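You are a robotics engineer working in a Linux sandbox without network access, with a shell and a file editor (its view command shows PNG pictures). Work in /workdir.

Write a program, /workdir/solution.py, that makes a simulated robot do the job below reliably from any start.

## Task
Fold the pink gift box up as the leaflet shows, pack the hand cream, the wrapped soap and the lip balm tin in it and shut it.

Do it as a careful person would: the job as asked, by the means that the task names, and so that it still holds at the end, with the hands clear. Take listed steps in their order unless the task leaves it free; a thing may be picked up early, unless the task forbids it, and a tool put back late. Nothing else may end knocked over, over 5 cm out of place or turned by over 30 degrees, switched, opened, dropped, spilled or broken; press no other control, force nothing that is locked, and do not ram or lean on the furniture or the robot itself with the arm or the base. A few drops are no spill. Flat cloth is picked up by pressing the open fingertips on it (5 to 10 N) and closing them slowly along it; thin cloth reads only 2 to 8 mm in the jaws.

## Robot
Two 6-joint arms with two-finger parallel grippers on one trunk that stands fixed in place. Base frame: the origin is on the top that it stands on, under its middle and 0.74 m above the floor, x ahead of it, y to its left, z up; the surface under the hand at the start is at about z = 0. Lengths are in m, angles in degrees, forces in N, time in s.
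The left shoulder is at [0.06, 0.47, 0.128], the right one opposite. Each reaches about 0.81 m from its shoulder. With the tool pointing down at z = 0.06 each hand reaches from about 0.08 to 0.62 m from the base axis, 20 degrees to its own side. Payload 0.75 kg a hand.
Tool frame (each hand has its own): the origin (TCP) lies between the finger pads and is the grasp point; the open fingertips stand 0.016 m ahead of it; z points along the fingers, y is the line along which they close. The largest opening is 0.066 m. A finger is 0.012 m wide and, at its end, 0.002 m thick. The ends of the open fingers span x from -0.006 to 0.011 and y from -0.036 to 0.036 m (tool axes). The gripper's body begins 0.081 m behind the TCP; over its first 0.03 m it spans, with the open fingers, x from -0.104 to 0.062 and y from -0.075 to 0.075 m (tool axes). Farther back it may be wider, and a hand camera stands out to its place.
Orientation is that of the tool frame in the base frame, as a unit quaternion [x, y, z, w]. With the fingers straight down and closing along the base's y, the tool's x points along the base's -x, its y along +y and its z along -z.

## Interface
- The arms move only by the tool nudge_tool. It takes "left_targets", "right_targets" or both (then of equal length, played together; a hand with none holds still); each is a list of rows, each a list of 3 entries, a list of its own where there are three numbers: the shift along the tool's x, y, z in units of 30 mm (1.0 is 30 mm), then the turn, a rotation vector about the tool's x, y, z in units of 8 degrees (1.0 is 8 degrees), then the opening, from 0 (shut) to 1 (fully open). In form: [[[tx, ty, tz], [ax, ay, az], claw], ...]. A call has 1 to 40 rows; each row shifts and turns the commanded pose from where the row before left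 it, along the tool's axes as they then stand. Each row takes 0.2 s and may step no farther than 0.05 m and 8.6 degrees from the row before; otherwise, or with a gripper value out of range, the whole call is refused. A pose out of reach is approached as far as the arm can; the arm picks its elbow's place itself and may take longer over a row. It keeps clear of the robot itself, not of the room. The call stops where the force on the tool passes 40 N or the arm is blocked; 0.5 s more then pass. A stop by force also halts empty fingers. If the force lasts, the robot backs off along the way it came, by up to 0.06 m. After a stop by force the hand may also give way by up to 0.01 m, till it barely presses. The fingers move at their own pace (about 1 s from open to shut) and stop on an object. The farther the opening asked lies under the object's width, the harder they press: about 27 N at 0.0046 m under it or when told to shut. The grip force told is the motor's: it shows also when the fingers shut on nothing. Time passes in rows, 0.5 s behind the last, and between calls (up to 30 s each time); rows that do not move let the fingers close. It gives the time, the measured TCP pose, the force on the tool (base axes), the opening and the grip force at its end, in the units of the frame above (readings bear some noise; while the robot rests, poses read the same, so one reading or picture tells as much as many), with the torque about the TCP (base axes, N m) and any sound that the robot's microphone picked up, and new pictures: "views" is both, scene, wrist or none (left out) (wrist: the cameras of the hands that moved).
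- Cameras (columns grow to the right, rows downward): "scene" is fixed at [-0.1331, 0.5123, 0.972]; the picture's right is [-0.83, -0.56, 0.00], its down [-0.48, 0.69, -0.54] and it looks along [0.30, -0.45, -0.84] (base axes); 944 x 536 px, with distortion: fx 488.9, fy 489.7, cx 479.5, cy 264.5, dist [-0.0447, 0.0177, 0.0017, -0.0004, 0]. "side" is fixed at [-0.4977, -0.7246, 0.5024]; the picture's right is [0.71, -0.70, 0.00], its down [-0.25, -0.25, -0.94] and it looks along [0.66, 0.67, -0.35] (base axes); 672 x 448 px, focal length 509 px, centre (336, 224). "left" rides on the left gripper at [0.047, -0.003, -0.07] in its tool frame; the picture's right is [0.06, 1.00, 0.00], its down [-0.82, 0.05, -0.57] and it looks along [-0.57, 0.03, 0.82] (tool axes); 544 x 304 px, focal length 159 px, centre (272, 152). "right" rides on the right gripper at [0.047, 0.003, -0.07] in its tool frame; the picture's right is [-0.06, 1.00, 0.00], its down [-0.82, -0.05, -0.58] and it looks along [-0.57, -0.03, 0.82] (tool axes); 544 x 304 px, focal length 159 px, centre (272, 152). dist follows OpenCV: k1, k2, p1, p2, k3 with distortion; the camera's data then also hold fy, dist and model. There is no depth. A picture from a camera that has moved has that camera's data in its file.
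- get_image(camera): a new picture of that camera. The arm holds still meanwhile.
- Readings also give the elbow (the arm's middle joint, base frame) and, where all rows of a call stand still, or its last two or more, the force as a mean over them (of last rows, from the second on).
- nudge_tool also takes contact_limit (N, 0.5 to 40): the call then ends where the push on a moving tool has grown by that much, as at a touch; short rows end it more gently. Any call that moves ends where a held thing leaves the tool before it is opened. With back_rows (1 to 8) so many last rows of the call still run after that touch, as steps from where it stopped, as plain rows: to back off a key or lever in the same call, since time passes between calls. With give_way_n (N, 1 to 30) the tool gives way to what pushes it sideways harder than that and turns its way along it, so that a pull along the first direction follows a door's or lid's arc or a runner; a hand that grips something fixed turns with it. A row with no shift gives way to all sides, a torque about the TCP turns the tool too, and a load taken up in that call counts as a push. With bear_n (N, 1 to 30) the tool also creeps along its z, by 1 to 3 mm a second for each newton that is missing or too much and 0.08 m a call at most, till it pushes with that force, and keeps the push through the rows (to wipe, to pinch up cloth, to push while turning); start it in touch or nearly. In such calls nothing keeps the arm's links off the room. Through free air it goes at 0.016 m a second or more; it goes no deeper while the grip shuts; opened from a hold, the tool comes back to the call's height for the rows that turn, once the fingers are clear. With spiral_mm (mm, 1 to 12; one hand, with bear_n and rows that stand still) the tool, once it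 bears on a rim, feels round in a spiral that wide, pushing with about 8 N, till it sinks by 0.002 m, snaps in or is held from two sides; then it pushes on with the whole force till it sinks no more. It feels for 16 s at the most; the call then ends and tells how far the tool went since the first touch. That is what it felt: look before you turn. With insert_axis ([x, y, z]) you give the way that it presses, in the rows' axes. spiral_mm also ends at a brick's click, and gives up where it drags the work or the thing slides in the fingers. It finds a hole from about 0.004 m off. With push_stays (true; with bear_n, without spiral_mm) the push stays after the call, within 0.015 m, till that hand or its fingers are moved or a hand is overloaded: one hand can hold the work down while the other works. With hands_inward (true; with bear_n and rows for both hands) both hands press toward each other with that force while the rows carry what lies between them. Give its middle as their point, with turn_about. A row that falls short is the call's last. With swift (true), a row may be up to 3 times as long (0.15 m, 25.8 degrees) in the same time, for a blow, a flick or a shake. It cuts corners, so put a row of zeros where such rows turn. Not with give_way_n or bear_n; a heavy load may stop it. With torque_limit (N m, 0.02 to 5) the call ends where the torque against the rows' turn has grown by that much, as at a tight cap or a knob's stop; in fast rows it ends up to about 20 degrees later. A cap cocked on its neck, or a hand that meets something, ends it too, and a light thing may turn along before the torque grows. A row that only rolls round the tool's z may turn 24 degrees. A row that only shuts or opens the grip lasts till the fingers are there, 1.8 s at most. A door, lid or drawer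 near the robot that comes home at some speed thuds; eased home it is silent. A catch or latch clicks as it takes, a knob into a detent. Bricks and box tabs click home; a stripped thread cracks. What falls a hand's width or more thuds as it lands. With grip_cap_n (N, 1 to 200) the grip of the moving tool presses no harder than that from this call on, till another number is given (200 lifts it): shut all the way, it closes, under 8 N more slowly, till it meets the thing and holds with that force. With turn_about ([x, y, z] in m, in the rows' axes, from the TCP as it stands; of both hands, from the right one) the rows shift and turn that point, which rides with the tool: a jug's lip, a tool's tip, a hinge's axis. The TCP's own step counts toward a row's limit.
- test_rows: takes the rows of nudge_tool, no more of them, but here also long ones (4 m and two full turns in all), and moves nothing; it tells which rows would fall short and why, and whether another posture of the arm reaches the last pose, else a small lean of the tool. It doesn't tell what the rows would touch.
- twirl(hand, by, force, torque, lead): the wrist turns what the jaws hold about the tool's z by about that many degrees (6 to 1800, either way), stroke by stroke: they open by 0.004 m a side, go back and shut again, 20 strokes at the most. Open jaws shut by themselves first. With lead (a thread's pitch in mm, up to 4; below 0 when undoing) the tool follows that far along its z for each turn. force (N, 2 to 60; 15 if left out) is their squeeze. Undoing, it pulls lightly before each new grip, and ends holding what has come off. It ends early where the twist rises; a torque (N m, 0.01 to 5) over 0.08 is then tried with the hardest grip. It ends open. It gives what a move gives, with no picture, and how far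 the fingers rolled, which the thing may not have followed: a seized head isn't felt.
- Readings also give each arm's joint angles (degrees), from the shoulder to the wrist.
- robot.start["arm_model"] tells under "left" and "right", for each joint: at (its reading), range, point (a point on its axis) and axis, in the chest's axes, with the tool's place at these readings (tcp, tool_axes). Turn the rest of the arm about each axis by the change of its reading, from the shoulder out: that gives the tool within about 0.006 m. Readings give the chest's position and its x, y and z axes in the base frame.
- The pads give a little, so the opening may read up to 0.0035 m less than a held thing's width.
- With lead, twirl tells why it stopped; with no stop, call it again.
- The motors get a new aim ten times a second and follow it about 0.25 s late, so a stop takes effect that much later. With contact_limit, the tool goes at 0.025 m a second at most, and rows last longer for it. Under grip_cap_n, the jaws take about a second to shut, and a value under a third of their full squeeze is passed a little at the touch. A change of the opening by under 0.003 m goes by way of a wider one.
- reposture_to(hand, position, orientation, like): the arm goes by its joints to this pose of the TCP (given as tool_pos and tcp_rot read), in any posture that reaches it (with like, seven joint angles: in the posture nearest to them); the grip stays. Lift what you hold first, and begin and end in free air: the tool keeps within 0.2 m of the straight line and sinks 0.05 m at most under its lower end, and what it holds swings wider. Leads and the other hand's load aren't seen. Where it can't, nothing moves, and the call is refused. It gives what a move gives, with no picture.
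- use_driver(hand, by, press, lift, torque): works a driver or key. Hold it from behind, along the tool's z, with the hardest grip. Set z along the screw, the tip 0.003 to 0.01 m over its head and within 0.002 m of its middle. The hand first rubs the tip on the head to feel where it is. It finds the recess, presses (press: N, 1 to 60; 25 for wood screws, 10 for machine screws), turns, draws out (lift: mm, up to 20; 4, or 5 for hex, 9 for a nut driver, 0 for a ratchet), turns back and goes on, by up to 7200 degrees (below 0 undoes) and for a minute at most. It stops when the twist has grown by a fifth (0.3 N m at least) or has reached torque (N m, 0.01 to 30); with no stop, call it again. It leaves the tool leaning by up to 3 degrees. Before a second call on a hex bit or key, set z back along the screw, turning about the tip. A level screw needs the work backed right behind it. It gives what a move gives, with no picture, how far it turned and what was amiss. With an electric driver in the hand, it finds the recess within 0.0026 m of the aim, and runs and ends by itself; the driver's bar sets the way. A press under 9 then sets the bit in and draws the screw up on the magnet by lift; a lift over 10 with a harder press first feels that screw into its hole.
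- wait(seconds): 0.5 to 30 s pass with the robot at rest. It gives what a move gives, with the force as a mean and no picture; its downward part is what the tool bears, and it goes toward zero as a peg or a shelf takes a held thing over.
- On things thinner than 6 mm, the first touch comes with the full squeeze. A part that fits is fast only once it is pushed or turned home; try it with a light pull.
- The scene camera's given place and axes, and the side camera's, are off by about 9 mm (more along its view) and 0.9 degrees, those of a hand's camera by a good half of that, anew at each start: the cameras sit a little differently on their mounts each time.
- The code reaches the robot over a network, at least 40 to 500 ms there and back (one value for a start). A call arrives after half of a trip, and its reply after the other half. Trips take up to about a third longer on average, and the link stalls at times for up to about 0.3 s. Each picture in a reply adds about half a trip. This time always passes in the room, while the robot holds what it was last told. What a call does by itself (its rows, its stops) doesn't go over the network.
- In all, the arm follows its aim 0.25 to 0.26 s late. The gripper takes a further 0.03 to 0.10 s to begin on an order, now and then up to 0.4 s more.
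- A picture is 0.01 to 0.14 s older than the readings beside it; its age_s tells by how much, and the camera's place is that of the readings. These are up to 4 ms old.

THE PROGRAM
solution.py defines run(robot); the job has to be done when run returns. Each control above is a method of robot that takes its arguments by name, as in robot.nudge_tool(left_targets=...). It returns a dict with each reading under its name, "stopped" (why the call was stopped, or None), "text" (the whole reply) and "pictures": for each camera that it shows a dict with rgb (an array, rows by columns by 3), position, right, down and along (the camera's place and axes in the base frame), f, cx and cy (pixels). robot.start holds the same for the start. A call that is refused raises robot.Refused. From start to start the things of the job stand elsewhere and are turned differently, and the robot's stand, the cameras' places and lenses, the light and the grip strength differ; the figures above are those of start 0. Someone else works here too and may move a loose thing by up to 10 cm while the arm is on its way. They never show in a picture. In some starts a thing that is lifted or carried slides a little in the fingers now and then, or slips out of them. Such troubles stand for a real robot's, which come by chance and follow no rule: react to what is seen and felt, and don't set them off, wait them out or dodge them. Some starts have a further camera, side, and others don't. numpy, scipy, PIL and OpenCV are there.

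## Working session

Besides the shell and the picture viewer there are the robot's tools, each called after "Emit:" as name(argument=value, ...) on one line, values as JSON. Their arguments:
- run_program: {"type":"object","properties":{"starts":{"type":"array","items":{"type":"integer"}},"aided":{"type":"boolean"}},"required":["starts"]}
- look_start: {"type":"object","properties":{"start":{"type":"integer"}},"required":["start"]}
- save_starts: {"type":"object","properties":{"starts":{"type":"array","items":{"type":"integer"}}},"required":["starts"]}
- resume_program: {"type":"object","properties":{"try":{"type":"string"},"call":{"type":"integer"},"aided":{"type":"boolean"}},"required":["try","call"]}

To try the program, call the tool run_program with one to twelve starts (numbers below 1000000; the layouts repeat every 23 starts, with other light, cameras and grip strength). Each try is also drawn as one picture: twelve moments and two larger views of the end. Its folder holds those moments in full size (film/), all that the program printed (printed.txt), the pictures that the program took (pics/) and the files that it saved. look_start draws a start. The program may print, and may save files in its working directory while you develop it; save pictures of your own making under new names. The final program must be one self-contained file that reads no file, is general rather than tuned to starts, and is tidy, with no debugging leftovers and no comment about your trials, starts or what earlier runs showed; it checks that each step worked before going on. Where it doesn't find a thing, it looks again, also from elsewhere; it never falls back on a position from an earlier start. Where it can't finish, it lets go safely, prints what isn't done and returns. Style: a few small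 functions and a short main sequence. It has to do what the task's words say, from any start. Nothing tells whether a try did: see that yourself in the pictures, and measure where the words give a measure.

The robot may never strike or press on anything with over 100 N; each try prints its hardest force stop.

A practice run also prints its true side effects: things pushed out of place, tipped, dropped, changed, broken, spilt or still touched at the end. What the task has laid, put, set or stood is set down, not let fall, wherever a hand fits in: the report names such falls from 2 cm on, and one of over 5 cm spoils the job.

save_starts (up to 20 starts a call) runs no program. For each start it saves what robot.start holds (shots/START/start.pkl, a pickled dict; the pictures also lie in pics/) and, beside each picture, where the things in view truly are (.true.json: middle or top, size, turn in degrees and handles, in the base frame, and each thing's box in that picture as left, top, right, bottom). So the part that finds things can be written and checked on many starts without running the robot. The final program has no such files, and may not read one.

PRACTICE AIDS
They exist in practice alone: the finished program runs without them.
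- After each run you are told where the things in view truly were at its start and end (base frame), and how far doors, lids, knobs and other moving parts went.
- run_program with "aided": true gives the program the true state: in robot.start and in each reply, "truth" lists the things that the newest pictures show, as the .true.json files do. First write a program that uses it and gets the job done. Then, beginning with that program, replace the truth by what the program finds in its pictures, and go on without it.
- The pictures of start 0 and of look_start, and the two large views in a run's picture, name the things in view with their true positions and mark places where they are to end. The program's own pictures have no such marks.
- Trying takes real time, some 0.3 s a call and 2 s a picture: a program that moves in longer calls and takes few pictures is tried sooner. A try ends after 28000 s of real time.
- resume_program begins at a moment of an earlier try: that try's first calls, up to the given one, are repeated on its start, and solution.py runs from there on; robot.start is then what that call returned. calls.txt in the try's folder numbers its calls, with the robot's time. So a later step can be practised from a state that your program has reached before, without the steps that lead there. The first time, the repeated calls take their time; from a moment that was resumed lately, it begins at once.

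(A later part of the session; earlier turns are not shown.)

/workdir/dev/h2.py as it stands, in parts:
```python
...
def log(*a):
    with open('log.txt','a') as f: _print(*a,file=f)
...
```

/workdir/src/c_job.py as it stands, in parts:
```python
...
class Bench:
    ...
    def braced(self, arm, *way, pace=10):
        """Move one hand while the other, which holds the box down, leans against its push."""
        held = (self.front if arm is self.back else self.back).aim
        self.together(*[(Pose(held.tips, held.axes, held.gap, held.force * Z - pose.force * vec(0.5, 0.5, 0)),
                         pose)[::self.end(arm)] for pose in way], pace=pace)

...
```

```bash
cd /workdir; cat > st.sh <<'E'
#!/bin/sh
# st.sh RUN "mark after which" N [filter]
awk -v m="$2" 'f{print} /^MARK/&&index($0,m){f=1;print}' /workdir/runs/$1/log.txt | grep -v "look:\|hover:\|joints allow" | grep -v "${4:-zzzz}" | sed 's/[a-z_]*:[0-9]*>//;s/>braced[^ ]*//;s/(the readings.*//' | tr -s ' ' | head -$3 | cut -c1-${W:-190}
E
chmod +x st.sh; ./st.sh 064_start0 "front ears" 13 look; ./st.sh 064_start5 "front ears" 9 look; ./st.sh 064_start16 "front ears" 14 look| tail -10; grep -h "^MARK turn in the front" runs/064*/log.txt; grep -A9 "MARK ears" runs/053_start5/log.txt | cut -c1-120; head -9 runs/054_start5/log.txt | cut -c1-110
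```

```text
MARK turn in the front ears call 110 t 298.9 real 634
 . 111 pin:676>hold:639>travel:625 B[ 0 50 26] e[3.7 0.8 2.6] w0.1 f[-1 0 1] 
 . 112 pin:676>hold:640 B[ 0 50 6] e[ 2.3 -0.5 2.9] w0.1 f[-1 -5 20] 
 . 115 pry:777>travel:625 F[ 0 -206 21] e[-0.7 1.7 1. ] w0.0 f[0 1 1] 
 . 116 pry:778 F[ 0 -205 1] e[-1.1 1.6 1.4] w0.0 f[ 1 -3 19] 
 . 117 pry:780 F[ 0 -197 2] e[-1.5 -0.4 0.3] w0.0 f[ 2 -15 4] B[ 0 50 6] e[ 2.4 -0.7 2.9] w0.1 f[ 2 6 14] 
 . 118 pry:781 F[ 0 -167 79] e[ 0.4 4.3 -1.5] w0.0 f[ 0 -7 1] B[ 0 50 6] e[ 2.3 -0.8 2.9] w0.1 f[ 1 3 14] FW=32 IW=12 WT=16
 . 119 pry:782 F[ 0 -209 21] e[-1.4 2.9 -0.6] w0.0 f[0 1 1] B[ 0 50 6] e[ 2.2 -0.1 2.8] w0.1 f[ 0 -5 21] FW=9 IW=-0 WT=2
 . 120 reach_behind:793>travel:625 F[ 0 -171 35] e[-2.1 0.5 1.7] w65.8 f[-2 -1 2] IW=79 WT=13 box[214, -49, 1, 178, 0]
 . 121 reach_behind:794 F[ 0 -169 15] e[-3.1 0.3 -0.1] w65.6 f[-1 -4 3] FW=0 IW=100
 . 122 swing:798 F[ 0 -73 103] e[-1. 2.2 0.7] w41.7 f[0 0 2] FW=11 IW=61 WT=4
 . 123 roll_front:886 F[ 0 -83 13] e[-1.8 -2.2 -2.8] w20.4 f[ 1 -3 -1] 
 . 124 roll_front:887 F[ 0 -85 17] e[ 3.3 -3.3 -10.7] w0.0 f[-1 3 11] FW=6
MARK turn in the front ears call 137 t 354.3 real 779
 . 138 pin:676>hold:639>travel:625 B[ 0 50 26] e[1.3 0.1 0.8] w0.0 f[0 0 0] 
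 . 139 pin:676>hold:640 B[ 0 50 6] e[ 1.5 -0.5 1.8] w0.0 f[-1 2 19] 
 . 142 pry:777>travel:625 F[ 0 -206 21] e[-0.7 -0.6 -0.8] w0.0 f[-1 1 1] 
 . 143 pry:778 F[ 0 -205 1] e[-0.5 -0.8 2.1] w0.0 f[ 2 -6 25] 
 . 144 pry:780 F[ 0 -197 3] e[0.1 0.8 0.4] w0.0 f[ 1 -15 8] B[ 0 50 6] e[ 1.3 -0.7 1.8] w0.0 f[ 1 6 15] 
 . 145 pry:781 F[ 0 -167 80] e[ 0.5 3.5 -1.7] w0.0 f[-1 -6 0] B[ 0 50 6] e[ 1. -1.8 1.8] w0.0 f[-1 3 12] FW=33 IW=13 WT=14
 . 146 pry:782 F[ 0 -209 22] e[-0.6 0.3 -0.2] w0.0 f[-1 0 1] B[ 0 50 6] e[ 1.1 -1.3 1.7] w0.0 f[ 1 -3 20] FW=10 IW=-0 WT=-0
 . 147 reach_behind:793>travel:625 F[ 0 -171 35] e[ -1.3 -39. -11. ] w44.1 f[ 1 -3 0] FW=12 RS=86 WT=1 box[214, -59, 2, 178, 0]
 . 123 pry:778 F[ 0 -205 1] e[ 0. -0.4 1.4] w0.0 f[ 1 -3 20] 
 . 124 pry:780 F[ 0 -197 2] e[ 0.4 0.7 -0.3] w0.0 f[ 3 -15 6] B[ 0 51 6] e[ 1.3 -2. 2.8] w0.0 f[ 2 6 18] 
 . 125 pry:781 F[ 0 -167 79] e[ 3.4 4.6 -3.2] w0.0 f[ 1 -3 0] B[ 0 51 6] e[ 1.2 -2.2 2.9] w0.0 f[ 0 3 14] FW=4
 . 126 pry:782 F[ 0 -209 21] e[ 1. -0.2 -0.8] w0.0 f[0 0 2] B[ 0 51 6] e[ 1.2 -2. 2.7] w0.0 f[-1 -8 21] 
 . 127 reach_behind:793>travel:625 F[ 0 -171 35] e[-0.1 -0.3 -0.5] w66.2 f[-2 2 -1] 
 . 128 reach_behind:794 F[ 0 -169 15] e[-0.5 -0.8 -0. ] w66.2 f[0 0 0] 
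 . 129 swing:798 F[ 0 -73 103] e[ 0.1 -0.7 -1.3] w41.7 f[ 1 -1 2] FW=84 IW=5 WT=6
 . 130 roll_front:886 F[ 0 -83 13] e[0.2 0.5 7.2] w21.8 f[ 4 -6 12] FW=80 IW=2 WT=3
 . 131 roll_front:887 F[ 0 -85 17] e[-0. -1.9 4.3] w1.9 f[-2 1 26] FW=89 IW=-3 WT=-3
 . 132 roll_front:891 
MARK turn in the front ears call 110 t 298.9 real 634
MARK turn in the front ears call 152 t 432.9 real 869
MARK turn in the front ears call 117 t 316.6 real 658
MARK turn in the front ears call 110 t 295.9 real 676
MARK turn in the front ears call 110 t 318.5 real 654
MARK turn in the front ears call 137 t 354.3 real 779
MARK turn in the front ears call 117 t 316.1 real 701
MARK turn in the front ears call 110 t 283.4 real 630
MARK ears call 71 t 255.3 LBE=91 LFE=91 LS=88 RBE=91 RFE=92 box [205, -51, 2, 179, 0]
hold B want [-0.  50.   5.9] err [1.1 0.7 2. ] w 0.0 F [-1.9 -3.5 25.2] LBE=91 LFE=91 LS=88 RBE=91 RFE=92 RS=88 box [205
 dn F want [  -0.  -206.2    0. ] err [ 2.5 -1.2  0.9] w 0.0 F [ 1.2 -1.6 18.7] LBE=91 LFE=91 LS=88 RBE=91 RFE=92 RS=88 
 in F want [  -0.  -197.2    0. ] err [1.9 0.  1.2] w 0.0 F [  1.8 -13.9   2.3] LBE=91 LFE=91 LS=88 RBE=91 RFE=92 RS=88 
 lift F want [  -0.  -166.6   76.8] err [ 1.6  2.6 -1.3] w 0.0 F [ 2.  -7.3  1.4] FW=34 IW=11 LBE=91 LFE=91 LS=88 RBE=91
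 free F want [  -0.  -208.8   18.8] err [1.1 0.7 0.7] w 0.0 F [0.1 0.2 1.6] FW=10 LBE=91 LFE=91 LS=88 RBE=91 RFE=92 RS=8
 up F want [ -0.  -83.9  91.3] err [1.  0.3 1.4] w 0.0 F [-0.4 -1.9  1.5] FW=79 IW=20 LBE=91 LFE=91 LS=88 RBE=91 RFE=92 
 free F want [   0.  -195.1   52.2] err [ 1.1  0.1 -0.5] w 0.0 F [-0.6  3.3 -0.9] FW=30 IW=12 LBE=91 LFE=91 LS=88 RBE=91
MARK frontup call 81 t 291.4 FW=30 IW=12 LBE=91 LFE=91 LS=88 RBE=91 RFE=92 RS=88 WT=8 box [205, -53, 1, 178, 0]
 up F want [  -0.  -104.4   84.4] err [ 0.9 -0.2 -1. ] w 30.2 F [ 1.7 -4.5 -0.3] FW=80 IW=15 LBE=91 LFE=91 LS=88 RBE=91 
hold B want [-0.  50.   5.9] err [1.8 0.5 2.2] w 0.0 F [-0.5 -0.2 19.9] LBE=91 LFE=91 LS=88 RBE=91 RFE=92 RS=8
 dn F want [  -0.  -205.2    1. ] err [ 2.3 -1.3  0. ] w 0.0 F [-0.5 -1.4  9.8] LBE=91 LFE=91 LS=88 RBE=91 RFE
 in F want [  -0.  -197.2    1. ] err [2.4 0.1 0. ] w 0.0 F [  2.8 -12.    3.8] LBE=91 LFE=91 LS=88 RBE=91 RFE
 lift F want [  -0.  -166.6   77.8] err [ 4.4  5.  -0.6] w 0.0 F [ 0.8 -3.1 -1. ] FW=4 LBE=91 LFE=91 LS=88 RBE
 free F want [   0.  -207.8   19.8] err [1.  1.1 1.2] w 0.0 F [0.4 0.8 0.6] FW=4 LBE=91 LFE=91 LS=88 RBE=91 RF
 dn F want [  -0.  -205.2    1. ] err [ 0.7 -1.1 -0.1] w 0.0 F [ 0.7 -0.6 15.2] FW=4 LBE=91 LFE=91 LS=88 RBE=9
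 in F want [  -0.  -197.2    0.9] err [ 0.6 -2.2  0.2] w 0.0 F [  1.9 -14.8   7.5] FW=4 LBE=91 LFE=91 LS=88 RB
 lift F want [  -0.  -166.6   77.8] err [ 0.8  2.9 -2.4] w 0.0 F [-0.  -5.2 -0.5] FW=37 IW=9 LBE=91 LFE=91 LS=
 free F want [   0.  -208.8   19.7] err [ 0.1  1.  -0.2] w 0.0 F [0.3 0.1 1.3] FW=12 LBE=91 LFE=91 LS=88 RBE=9
```

```bash
cd /workdir && ls && wc -l src/*.py dev/*.py && cat src/a_arm.py
```

```text
__pycache__
dev
dry.py
dry2.py
leaf.py
lg.sh
lst.py
lst2.py
m0.png
m1.png
mk.sh
mont.py
pics
runs
shots
sm.sh
solution.py
src
st.sh
start0
t.png
   257 src/a_arm.py
   302 src/b_see.py
   442 src/c_job.py
    17 dev/L.py
     9 dev/an1.py
    41 dev/an2.py
    20 dev/an3.py
    13 dev/an4.py
    15 dev/col.py
    28 dev/e1.py
    19 dev/e1_full.py
    18 dev/e2.py
    18 dev/e3.py
    22 dev/e4.py
     7 dev/e5.py
    10 dev/e6.py
    10 dev/ed.py
    23 dev/h.py
    77 dev/h2.py
   172 dev/j0.py
   172 dev/j0_good.py
   159 dev/j0_old.py
    18 dev/kin0.py
    22 dev/lay.py
    12 dev/lay2.py
    59 dev/lib0.py
    95 dev/lib1.py
    44 dev/outline.py
    18 dev/plot.py
    12 dev/t1.py
    25 dev/t2.py
    25 dev/t3.py
     7 dev/t4.py
    55 dev/vis0.py
     1 dev/x.py
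  2244 total
"""Folds the pink gift box as its leaflet shows, packs the three gifts and shuts it.

Lengths are in mm, angles in degrees and forces in N.
"""
import copy
import functools
import re

import cv2
import numpy as np
from scipy.ndimage import map_coordinates
from scipy.optimize import least_squares
from scipy.spatial.transform import Rotation

X, Y, Z = np.eye(3)


class Failed(Exception):
    """A step did not work."""


class Stopped(Failed):
    """The robot cut a move short."""


def vec(*values):
    return np.array(values, float)


def unit(v):
    return np.asarray(v, float) / np.linalg.norm(v)


def sin(angle):
    return np.sin(np.radians(angle))


def cos(angle):
    return np.cos(np.radians(angle))


def rot(axis, angle):
    """The matrix of a turn about a unit axis."""
    k = np.array([[0, -axis[2], axis[1]], [axis[2], 0, -axis[0]], [-axis[1], axis[0], 0]])
    return np.eye(3) + sin(angle) * k + (1 - cos(angle)) * k @ k


def frame(axes, origin):
    m = np.eye(4)
    m[:3, :3], m[:3, 3] = axes, origin
    return m


def small_move(six, pivot=0 * X):
    """The frame of a shift and a rotation vector."""
    turn = cv2.Rodrigues(np.radians(six[3:]))[0]
    return frame(turn, six[:3] + pivot - turn @ pivot)


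def moved(m, points):
    return points @ m[:3, :3].T + m[:3, 3]


# ---------------------------------------------------------------- the arms

SHOULDER = {"left": vec(60, 470, 128), "right": vec(60, -470, 128)}
JOINT_AXES = (Z, Y, Y, X, Y, X)
LINKS = (0 * X, vec(59.55, 0, 300), 200 * X, 100 * X, 104.7 * X, 95 * X)
FLANGE = np.column_stack([-Z, Y, X])
JOINT_RANGE = vec((-172, -60, -86, -172, 8, -172), (172, 68, 86, 172, 124, 172))
OFFSET_SPREAD = vec(1, 0.7, 0.7, 2, 2, 2)
STIFFNESS = vec(2400, 7400, 4400, 1900, 1900, 600)  # N mm a degree
FINGERTIPS = vec(3, 0, 16)  # midway between them, in the tool's axes
WIDEST = 66


def chain(side, q):
    """TCP, tool axes, and a point on each joint's axis with that axis."""
    p, axes, points, hinges = SHOULDER[side], np.eye(3), [], []
    for axis, link, angle in zip(JOINT_AXES, LINKS, q):
        points.append(p)
        hinges.append(axes @ axis)
        axes = axes @ rot(axis, angle)
        p = p + axes @ link
    return p, axes @ FLANGE, np.array(points), np.array(hinges)


def joints_for(side, p, axes):
    """The joint angles, elbow up, that give this TCP and these tool axes."""
    w = p - 199.7 * axes[:, 2] - SHOULDER[side]
    out, span, upper = np.hypot(w[0], w[1]), np.linalg.norm(w), np.linalg.norm(LINKS[1])
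    rise = np.arctan2(w[2], out) + np.arccos(min(1, (upper**2 + span**2 - 300**2) / (2 * upper * span)))
    fore = np.degrees(np.arctan2(w[2] - upper * np.sin(rise), out - upper * np.cos(rise)))
    waist = np.degrees(np.arctan2(w[1], w[0]))
    shoulder = np.degrees(np.arctan2(300, 59.55) - rise)
    m = (rot(Z, waist) @ rot(Y, -fore)).T @ axes @ FLANGE.T
    wrist = np.degrees([np.arctan2(m[1, 0], -m[2, 0]), np.arccos(m[0, 0]), np.arctan2(m[0, 1], m[0, 2])])
    return vec(waist, shoulder, -fore - shoulder, *wrist)


def friction_band(side, q):
    """By how much the command has to lead each joint to move it backward and forward."""
    p, _, points, hinges = chain(side, q)
    moment = 0.8 * points[2] + 1.5 * points[4] + 0.5 * p - 2.8 * points[0]
    load = abs(np.cross(hinges[1], moment)[2]) * 0.00981
    return (vec(-0.17, -0.5 - 0.198 * load, -0.73, -0.2, -0.22, -0.2),
            vec(0.15, 0.5 - 0.072 * load, 0.07, 0.15, 0.22, 0.2))


class Pose:
    """A hand's aim: the point between its fingertips, its axes, its opening and the force it exerts."""

    def __init__(self, tips, axes, gap, force=(0, 0, 0)):
        self.tips, self.axes, self.gap, self.force = vec(*tips), axes, gap, vec(*force)

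    def toward(self, other, part):
        turn = Rotation.from_matrix(self.axes.T @ other.axes).as_rotvec()
        return Pose(self.tips + part * (other.tips - self.tips),
                    self.axes @ Rotation.from_rotvec(part * turn).as_matrix(),
                    self.gap + part * (other.gap - self.gap),
                    self.force + part * (other.force - self.force))

    def steps_to(self, other, pace):
        turn = np.degrees(Rotation.from_matrix(self.axes.T @ other.axes).magnitude())
        return int(np.ceil(max(np.linalg.norm(other.tips - self.tips) / pace, turn / min(7, pace),
                               abs(other.gap - self.gap) / 12, np.linalg.norm(other.force - self.force) / 4, 1)))

    def shifted(self, by):
        return Pose(self.tips + by, self.axes, self.gap)

    def half_turned(self):
        return Pose(self.tips, self.axes * vec(-1, -1, 1), self.gap, self.force)


class Arm:
    """Turns aims into rows for nudge_tool, allowing for the joints' offsets, friction and softness."""

    def __init__(self, side, reply):
        self.side, self.offsets, self.room_behind = side, np.zeros(6), 300
        self.read(reply)
        self.restart(min(self.width, WIDEST))

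    def read(self, reply):
        self.tcp = 1000 * vec(*reply[self.side + "_tool_pos"])
        self.axes = Rotation.from_quat(reply[self.side + "_tcp_rot"]).as_matrix()
        self.q = joints_for(self.side, self.tcp, self.axes)
        self.width = 1000 * reply[self.side + "_grip_width"]
        self.force = vec(*reply[self.side + "_wrist_force"])

    def tool(self, q):
        """The tool's true frame at these readings of the joints."""
        return frame(*chain(self.side, q + self.offsets)[1::-1])

    def actual(self):
        return Pose(moved(self.tool(self.q), FINGERTIPS), self.tool(self.q)[:3, :3], self.width)

    def recalibrate(self, offsets):
        self.offsets = offsets
        self.aim = Pose(moved(self.tool(self.wanted), FINGERTIPS), self.tool(self.wanted)[:3, :3], self.aim.gap)

    def restart(self, gap):
        """Take the measured pose for the commanded one, as the robot does after a stop."""
        self.sent, self.wanted, self.lead = (self.tcp, self.axes), self.q, np.zeros(6)
        self.aim = self.actual()
        self.aim.gap = gap

    def settle(self):
        """Take the height at which a pressing hand has come to rest for its aim, and tell the difference."""
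        rise = self.actual().tips[2] - self.aim.tips[2]
        self.aim = Pose(self.aim.tips + rise * Z, self.aim.axes, self.aim.gap, self.aim.force)
        self.wanted = self.joints(self.aim)
        return rise

    def joints(self, pose):
        return joints_for(self.side, pose.tips - pose.axes @ FINGERTIPS, pose.axes) - self.offsets

    def reaches(self, pose):
        """Whether the joints allow the pose, with the elbow clear of what stands behind the arm."""
        q = self.joints(pose)
        elbow_back = 300 * sin(-q[1]) * abs(sin(q[0]))
        return bool(np.all(q > JOINT_RANGE[0]) and np.all(q < JOINT_RANGE[1]) and elbow_back < self.room_behind)

    def command(self, pose):
        """The TCP and axes to command next so that the hand comes to this pose."""
        q = self.joints(pose)
        back, forth = friction_band(self.side, q)
        _, _, points, hinges = chain(self.side, q)
        q += np.cross(hinges, pose.tips - points) @ pose.force / STIFFNESS
        self.lead = np.clip(self.lead + (q - self.wanted) * (forth - back) / 0.25, back, forth)
        self.wanted, self.aim = q, pose
        return chain(self.side, q + self.lead)[:2]

    def rows_needed(self, command):
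        turn = np.degrees(Rotation.from_matrix(self.sent[1].T @ command[1]).magnitude())
        return int(max(np.linalg.norm(command[0] - self.sent[0]) // 48, turn // 8.4)) + 1

    def rows(self, command, count):
        (p, axes), self.sent = self.sent, command
        turn = Rotation.from_matrix(axes.T @ command[1]).as_rotvec() / count
        claw = float(np.clip(self.aim.gap / WIDEST, 0, 1))
        return [[((axes @ Rotation.from_rotvec(i * turn).as_matrix()).T @ (command[0] - p) / count / 30).tolist(),
                 (np.degrees(turn) / 8).tolist(), claw] for i in range(count)]


class Arms:
    """Both arms, moved singly or together."""

    def __init__(self, robot):
        self.robot, self.reply = robot, robot.start
        self.left, self.right = Arm("left", robot.start), Arm("right", robot.start)

    def anchor(self, arm):
        """Give an arm in free air a commanded pose that is known, as rows only add to it."""
        self.reply = self.robot.reposture_to(hand=arm.side, position=(arm.sent[0] / 1000).tolist(),
                                             orientation=Rotation.from_matrix(arm.sent[1]).as_quat().tolist())
        arm.read(self.reply)

    def move(self, ways, pace=10):
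        """Lead each arm of ways through its list of poses, by at most pace mm a row."""
        for arm, way in ways.items():
            for pose in way:
                if not arm.reaches(pose):
                    raise Failed(f"the {arm.side} hand can't reach {pose.tips.round()} with joints {arm.joints(pose).round()}")
        steps, starts = [], [arm.aim for arm in ways]
        for goals in zip(*ways.values()):
            count = max(start.steps_to(goal, pace) for start, goal in zip(starts, goals))
            steps += [{arm: start.toward(goal, (i + 1) / count) for arm, start, goal in zip(ways, starts, goals)}
                      for i in range(count)]
            starts = goals
        self.heard = ""
        while steps:
            steps = steps[self.play(steps):]

    def play(self, steps):
        """Send as many of the steps as one call takes, and tell how many were done."""
        rows, step_of_row = {arm: [] for arm in steps[0]}, []
        for done, step in enumerate(steps, 1):
            commands = {arm: arm.command(pose) for arm, pose in step.items()}
            count = max(arm.rows_needed(command) for arm, command in commands.items())
            for arm, command in commands.items():
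                rows[arm] += arm.rows(command, count)
            step_of_row += [done] * count
            if len(step_of_row) > 35:
                break
        self.reply = self.robot.nudge_tool(**{arm.side + "_targets": some for arm, some in rows.items()})
        self.heard += self.reply["text"]
        cut = self.reply["stopped"] or ("out of reach" in self.reply["text"] and "a pose was out of reach")
        for arm in (self.left, self.right):
            arm.read(self.reply)
            if cut:
                arm.restart(arm.aim.gap)
        if cut and "left the tool" in cut:
            row = re.search(r"row (\d+)", cut)
            return step_of_row[int(row[1]) - 1] if row else done
        if cut:
            raise Stopped(cut)
        return done
```

```bash
cd /workdir && cat src/b_see.py
```

```text
# ---------------------------------------------------------------- seeing

def ramp(value, low, high):
    return np.clip((value - low) / (high - low), 0, 1)


def sample(image, pixels):
    return map_coordinates(image, [pixels[..., 1], pixels[..., 0]], order=1, output=float)


def camera_pose(picture):
    return frame(np.column_stack([picture[k] for k in ("right", "down", "along")]), 1000 * vec(*picture["position"]))


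class View:
    """A picture sorted by colours, with its camera's pose and how far that pose may be off."""

    def __init__(self, picture):
        self.given = self.pose = camera_pose(picture)
        self.slack, self.pivot = vec(12, 12, 20, 1.2, 1.2, 1.2), 0 * X
        self.focal = vec(picture["f"], picture.get("fy", picture["f"]))
        self.middle, self.lens = vec(picture["cx"], picture["cy"]) - 0.5, picture.get("dist", np.zeros(5))
        rgb = cv2.GaussianBlur(np.float32(picture["rgb"]), (0, 0), 0.7) + 4
        red, blue = np.log(rgb[..., 0] / rgb[..., 1]), np.log(rgb[..., 2] / rgb[..., 1])
        self.light = rgb.max(2)
        lit = self.light / np.percentile(self.light, 85)
        tint = red + blue - np.clip(np.median((red + blue)[(lit > 0.5) & (red + blue < 0.1)]), -0.2, 0)
        self.colours = {"pink": ramp(tint, 0.1, 0.4) * ramp(red - blue, 0.04, 0.12) * ramp(lit, 0.25, 0.35)}
        self.unhidden = np.float32((lit > 0.55) | ((lit > 0.25) & (red - blue > 0.35)))

    def place(self, pose, pivot, shift, turn):
        """Set the pose, which may be off by this shift and by this turn about the pivot."""
        self.pose, self.pivot, self.slack = pose, moved(np.linalg.inv(pose), pivot), np.repeat(vec(shift, turn), 3)

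    def project(self, points, shift=np.zeros(6)):
        """The pixels of points, and how many pixels a mm spans there."""
        p = moved(np.linalg.inv(self.pose @ small_move(shift, self.pivot)), points)
        depth = np.maximum(p[..., 2], 5)
        x, y = np.clip(p[..., 0] / depth, -20, 20), np.clip(p[..., 1] / depth, -20, 20)
        k1, k2, p1, p2, k3 = self.lens
        r2 = np.minimum(x * x + y * y, 3)
        swell = 1 + r2 * (k1 + r2 * (k2 + r2 * k3)) + 2 * (p1 * y + p2 * x)
        return np.stack([x * swell + p2 * r2, y * swell + p1 * r2], -1) * self.focal + self.middle, self.focal[0] / depth

    def unproject(self, pixel, height):
        """The point at this height that a pixel shows, roughly."""
        ray = self.pose[:3, :3] @ vec(*(pixel - self.middle) / self.focal, 1)
        return self.pose[:3, 3] + ray * (height - self.pose[2, 3]) / min(ray[2], -0.01)


class Shape:
    """A thing of one colour. Its state begins with x, y and its turn; faces() gives its outlines."""

    @property
    def pose(self):
        return frame(rot(Z, self.state[2]), (*self.state[:2], 0))

    def draw(self, view, state, scale=1.0):
        mask = np.zeros((np.array(view.light.shape) * scale).round().astype(int), np.uint8)
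        for face in self.faces(state):
            cv2.fillPoly(mask, [np.int32(8 * ((view.project(face)[0] + 0.5) * scale - 0.5))], 1, shift=3)
        return mask

    def evidence(self, view):
        """For each pixel 1 where it has the thing's colour, -1 where it hasn't and 0 where an arm may hide it."""
        colour = view.colours[self.colour]
        return colour - (1 - colour) * view.unhidden

    def score(self, views, state):
        return sum(float(self.evidence(view)[self.draw(view, state) > 0].sum()) for view in views)

    def search(self, view, turns, reach):
        """States at which the thing's silhouette fits best, one for each turn, within reach of where it was."""
        middle, per_mm = view.project(vec(*self.state[:2], self.height / 2))
        scale = min(1.0, 1 / (per_mm * self.grain))
        evidence = cv2.resize(self.evidence(view), None, fx=scale, fy=scale, interpolation=cv2.INTER_AREA)
        pad, found = int(reach * per_mm * scale) + 1, []
        evidence = np.pad(np.float32(evidence), pad + 1)
        for turn in turns:
            state = self.state.copy()
            state[2] += turn
            mask = self.draw(view, state, scale)
            x, y, w, h = cv2.boundingRect(mask)
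            if w:
                fits = cv2.matchTemplate(evidence[y + 1:y + h + 2 * pad + 1, x + 1:x + w + 2 * pad + 1],
                                         np.float32(mask[y:y + h, x:x + w]), cv2.TM_CCORR)
                shift = (vec(*cv2.minMaxLoc(fits)[3]) - pad) / scale
                state[:2] += (view.unproject(middle + shift, self.height / 2) - view.unproject(middle, self.height / 2))[:2]
            found.append(state)
        return sorted(found, key=lambda state: -self.score([view], state))

    def edges(self, view, state, radius):
        """Which points of the silhouette have an edge of the colour near them, where, and its direction."""
        outlines = [view.project(face) for face in self.faces(state, view.pose[:3, 3])]
        normals = []
        for pixels, _ in outlines:
            along = np.roll(pixels, -1, 0) - np.roll(pixels, 1, 0)
            out = along[:, ::-1] * vec(1, -1) / (np.linalg.norm(along, axis=1, keepdims=True) + 1e-9)
            normals.append(out * np.sign(np.sum(pixels[:, 0] * along[:, 1])))
        pixels, per_mm, normals = *map(np.concatenate, zip(*outlines)), np.concatenate(normals)
        beyond = normals * (2 + 3 * per_mm[:, None])
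        shown = np.all((pixels > 0) & (pixels < view.light.shape[::-1]), 1)
        index = np.flatnonzero(shown & (sample(self.draw(view, state), pixels + beyond) == 0))
        steps, colour, out = np.linspace(-radius, radius, 61), view.colours[self.colour], normals[index, None]
        lines = pixels[index, None] + out * steps[:, None]
        fall = sample(colour, lines - out) - sample(colour, lines + out)
        fall *= (sample(self.evidence(view), lines + beyond[index, None]) < -0.5) * (1 - 0.3 * (steps / radius)**2)
        good = fall.max(1) > 0.3
        return index[good], lines[good, fall.argmax(1)[good]], normals[index[good]], per_mm[index[good]]

    def fit(self, views, slack, radii=(20, 14, 9, 6, 4, 3, 3)):
        """Adjust the state and the views' poses till the silhouette lies on the edges, sought within radii (mm).

        Tells how many points of it then do so.
        """
        size, given = len(self.state), [view.pose for view in views]
        spread = np.concatenate([slack, *(view.slack for view in views)])
        change, first, agree = np.zeros(len(spread)), self.state, 0
        for radius in radii:
            misses, slopes = [], []
            for i, view in enumerate(views):
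                per_mm = view.focal[0] / np.linalg.norm(view.pose[:3, 3] - vec(*self.state[:2], 0))
                index, pixels, normals, per_mm = self.edges(view, self.state, 1 + radius * per_mm)

                def miss(step):
                    points = np.concatenate(self.faces(self.state + step[:size], view.pose[:3, 3], self.state))[index]
                    seen = view.project(points, step[size + 6 * i:][:6])[0]
                    return np.sum((seen - pixels) * normals, 1) / np.hypot(0.3, 0.5 * per_mm)

                misses.append(miss(0 * change))
                slopes.append(np.zeros((len(index), len(spread))))
                for k in [*np.flatnonzero(slack), *range(size + 6 * i, size + 6 * i + 6)]:
                    slopes[-1][:, k] = (miss(0.01 * np.eye(len(spread))[k]) - misses[-1]) * spread[k] / 0.01
            misses, slopes, step = np.concatenate(misses), np.concatenate(slopes), 0 * change
            for width in (2 * radius, radius, radius / 2, radius / 2):
                weighted = slopes.T / (1 + ((misses + slopes @ step) / width)**2)**2 / 4
                step = -np.linalg.solve(weighted @ slopes + np.eye(len(step)), weighted @ misses + change)
            change = change + step
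            self.state, agree = first + (change * spread)[:size], int(np.sum(abs(misses + slopes @ step) < 2))
            for view, pose, shift in zip(views, given, (change * spread)[size:].reshape(-1, 6)):
                view.pose = pose @ small_move(shift, view.pivot)
        return agree


def outline(*corners):
    """Points at most 4 mm apart round a polygon."""
    corners = np.c_[np.array(corners, float), np.zeros(len(corners))]
    return np.concatenate([np.linspace(a, b, int(np.linalg.norm(b - a) / 4) + 1, endpoint=False)
                           for a, b in zip(corners, np.roll(corners, -1, 0))])


def mirrored(*half):
    return outline(*half, *((-x, y) for x, y in half[::-1]))


def blank():
    """The flat box, its y toward the lid. Each panel: parent, a point on its crease, the way from there, outline."""
    panels = {
        "floor": (None, 0 * Y, Y, mirrored((81.5, -88.2), (81.5, 85))),
        "front wall": ("floor", -88.2 * Y, -Y, mirrored((83, -139.1), (83, -88.2))),
        "wall top": ("front wall", -139.1 * Y, -Y, mirrored((81, -146), (81, -139.1))),
        "inner wall": ("wall top", -146 * Y, -Y,
                       mirrored((29, -196.5), (30, -200), (61, -200), (62, -196.5), (76.5, -196.5), (80, -146))),
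        "back wall": ("floor", 85 * Y, Y, mirrored((82, 85), (82, 135.9))),
        "lid": ("back wall", 135.9 * Y, Y, mirrored((77, 135.9), (77, 299))),
        "flap": ("lid", 299 * Y, Y, mirrored((72, 299), (60.5, 342)))}
    for name, sign in (("left", -1), ("right", 1)):
        for panel, (parent, crease, out, corners) in {
            "side": ("floor", 81.5 * X, X, [(81.5, -85), (132.7, -85), (132.7, 82), (81.5, 82)]),
            "front ear": (name + " side", -84.8 * Y, -Y,
                          [(85, -85), (85, -145.5), (121, -145.5), (131.3, -126), (131.3, -85)]),
            "back ear": (name + " side", 81.6 * Y, Y, [(85, 82), (85, 139.5), (121, 139.5), (131.3, 120.5), (131.3, 82)]),
            "wing": ("lid", 77 * X, X, [(77, 142), (88, 146), (98, 154), (110, 171), (120, 188.5), (120, 276), (77, 293)]),
        }.items():
            flip = vec(sign, 1, 1)
            panels[f"{name} {panel}"] = (parent, flip * crease, flip * out, flip * outline(*corners))
    return panels


PANELS = blank()


class Box(Shape):
    """The gift box. Its state goes on with the angle of each panel's crease."""

    colour, height, grain = "pink", 3, 5

    def __init__(self, x, y):
        self.state = np.r_[x, y, np.zeros(1 + len(PANELS))]

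    @staticmethod
    def slot(panel):
        return 3 + list(PANELS).index(panel)

    def __getitem__(self, panel):
        return self.state[self.slot(panel)]

    def __setitem__(self, panel, angle):
        self.state[self.slot(panel)] = angle

    @staticmethod
    @functools.lru_cache(maxsize=64)
    def frames(*state):
        frames = {None: frame(rot(Z, state[2]), (*state[:2], 1.5))}
        for (name, (parent, crease, out, _)), angle in zip(PANELS.items(), state[3:]):
            turn = rot((out[1], -out[0], 0), angle)
            frames[name] = frames[parent] @ frame(turn, crease - turn @ crease)
        return frames

    def faces(self, state, eye=None, like=None):
        """Both faces of each panel or, given an eye, the one turned to it in the state like this."""
        frames, faces = self.frames(*state), []
        for name, (*_, points) in PANELS.items():
            if eye is None:
                faces += [moved(frames[name], points + rise * Z) for rise in (-1.5, 1.5)]
            else:
                m = self.frames(*(state if like is None else like))[name]
                faces.append(moved(frames[name], points + 1.5 * np.sign(m[:3, 2] @ (eye - m[:3, 3])) * Z))
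        return faces

    def scan(self, views, panel):
        """Set a crease to the angle that fits best, or leave it where the silhouette tells nothing."""
        expected, scores = self[panel], {}
        for angle in [expected, *range(0, 125, 5)]:
            self[panel] = angle
            scores[angle] = self.score(views, self.state) - 1.5 * abs(angle - expected)
        self[panel] = max(scores, key=scores.get)


def fingertip_corners(fingers):
    """The pixels of the two corners of each open fingertip, from a fourfold enlarged mask."""
    corners, middle = [], fingers.shape[1] // 2
    for sign, half in ((-1, fingers[:, middle - 1::-1]), (1, fingers[:, middle:])):
        _, labels, stats, _ = cv2.connectedComponentsWithStats(half[200:760, :560].copy())
        if len(stats) < 2:
            raise Failed("a hand's camera doesn't show its fingers")
        v, u = np.nonzero(labels == 1 + stats[1:, cv2.CC_STAT_AREA].argmax())
        upper = np.argmin(u + v)
        lower = np.argmin(np.where(v < v[upper] + 110, u - 0.1 * v, np.inf))
        corners += [vec(middle + sign * u[k], 200 + v[k]) / 4 - 0.5 for k in (upper, lower)]
    return np.array(corners)


class HandCamera:
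    """A hand's camera, with its given and its true place on the hand."""

    def __init__(self, arm, picture):
        self.arm, self.free = arm, 1
        self.given = self.mount = np.linalg.inv(frame(arm.axes, arm.tcp)) @ camera_pose(picture)

    def joints(self, view):
        tool = view.given @ np.linalg.inv(self.given)
        return joints_for(self.arm.side, tool[:3, 3], tool[:3, :3])

    def find_mount(self, views):
        """The true place follows from where the open fingertips appear."""
        light = np.percentile([view.light for view in views], 70, 0)
        limit = 0.52 * np.median(light[60:160, 250:295])
        fingers = np.uint8(cv2.resize(light, None, fx=4, fy=4, interpolation=cv2.INTER_CUBIC) < limit)
        seen = fingertip_corners(cv2.morphologyEx(fingers, cv2.MORPH_OPEN, np.ones((9, 9))))
        corners = moved(views[0].pose @ np.linalg.inv(self.given),
                        FINGERTIPS + [(x, y * self.arm.width / 2, 0) for y in (-1, 1) for x in (5, -5)])
        fit = least_squares(lambda six: np.r_[2 * (views[0].project(corners, six)[0] - seen).ravel(),
                                              six / vec(8, 8, 8, 1, 1, 1)], np.zeros(6), loss="soft_l1")
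        if fit.cost > 25:
            raise Failed(f"the {self.arm.side} fingertips can't be made out")
        self.mount, self.free = self.given @ small_move(fit.x), cv2.erode(np.float32(light > limit), np.ones((3, 3)))

    def place(self, view, shift=1.2, turn=0.35):
        tool = self.arm.tool(self.joints(view))
        view.place(tool @ self.mount, moved(tool, FINGERTIPS), shift, turn)
        for image in (view.unhidden, *view.colours.values()):
            image *= self.free
        return view


def calibrate(box, shots, radii):
    """Adjust the joints' offsets, the cameras' tilts and the flat box's place till the views of shots agree."""
    sightings = []
    for i, (camera, views) in enumerate(shots.items()):
        good = [(i, camera.arm, camera.joints(view), np.linalg.inv(box.pose) @ view.pose @ np.linalg.inv(camera.mount))
                for view in views if box.fit([camera.place(view, 15, 3)], 0 * box.state, radii) > 80]
        if len(good) < 4:
            raise Failed(f"the {camera.arm.side} hand's camera doesn't see the box")
        sightings += good

    def misses(x):
        offsets, tilts = x[3:15].reshape(2, 6), x[15:].reshape(2, 3)
        box.state[:3], rows = x[:3], [offsets.ravel() / np.tile(OFFSET_SPREAD, 2), tilts.ravel() / 0.5]
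        for i, arm, q, tool in sightings:
            model = frame(*chain(arm.side, q + offsets[i])[1::-1]) @ small_move(np.r_[0 * X, tilts[i]], FINGERTIPS)
            off = np.linalg.inv(model) @ box.pose @ tool
            rows += [(moved(off, FINGERTIPS) - FINGERTIPS) / 1.3, np.degrees(cv2.Rodrigues(off[:3, :3])[0][:, 0]) / 0.35]
        return np.concatenate(rows)

    x = least_squares(misses, np.r_[box.state[:3], np.zeros(18)], loss="soft_l1", f_scale=2).x
    box.state[:3] = x[:3]
    for camera, offsets, tilt in zip(shots, x[3:15].reshape(2, 6), x[15:].reshape(2, 3)):
        camera.arm.recalibrate(offsets)
        camera.mount = small_move(np.r_[0 * X, tilt], FINGERTIPS) @ camera.mount
```

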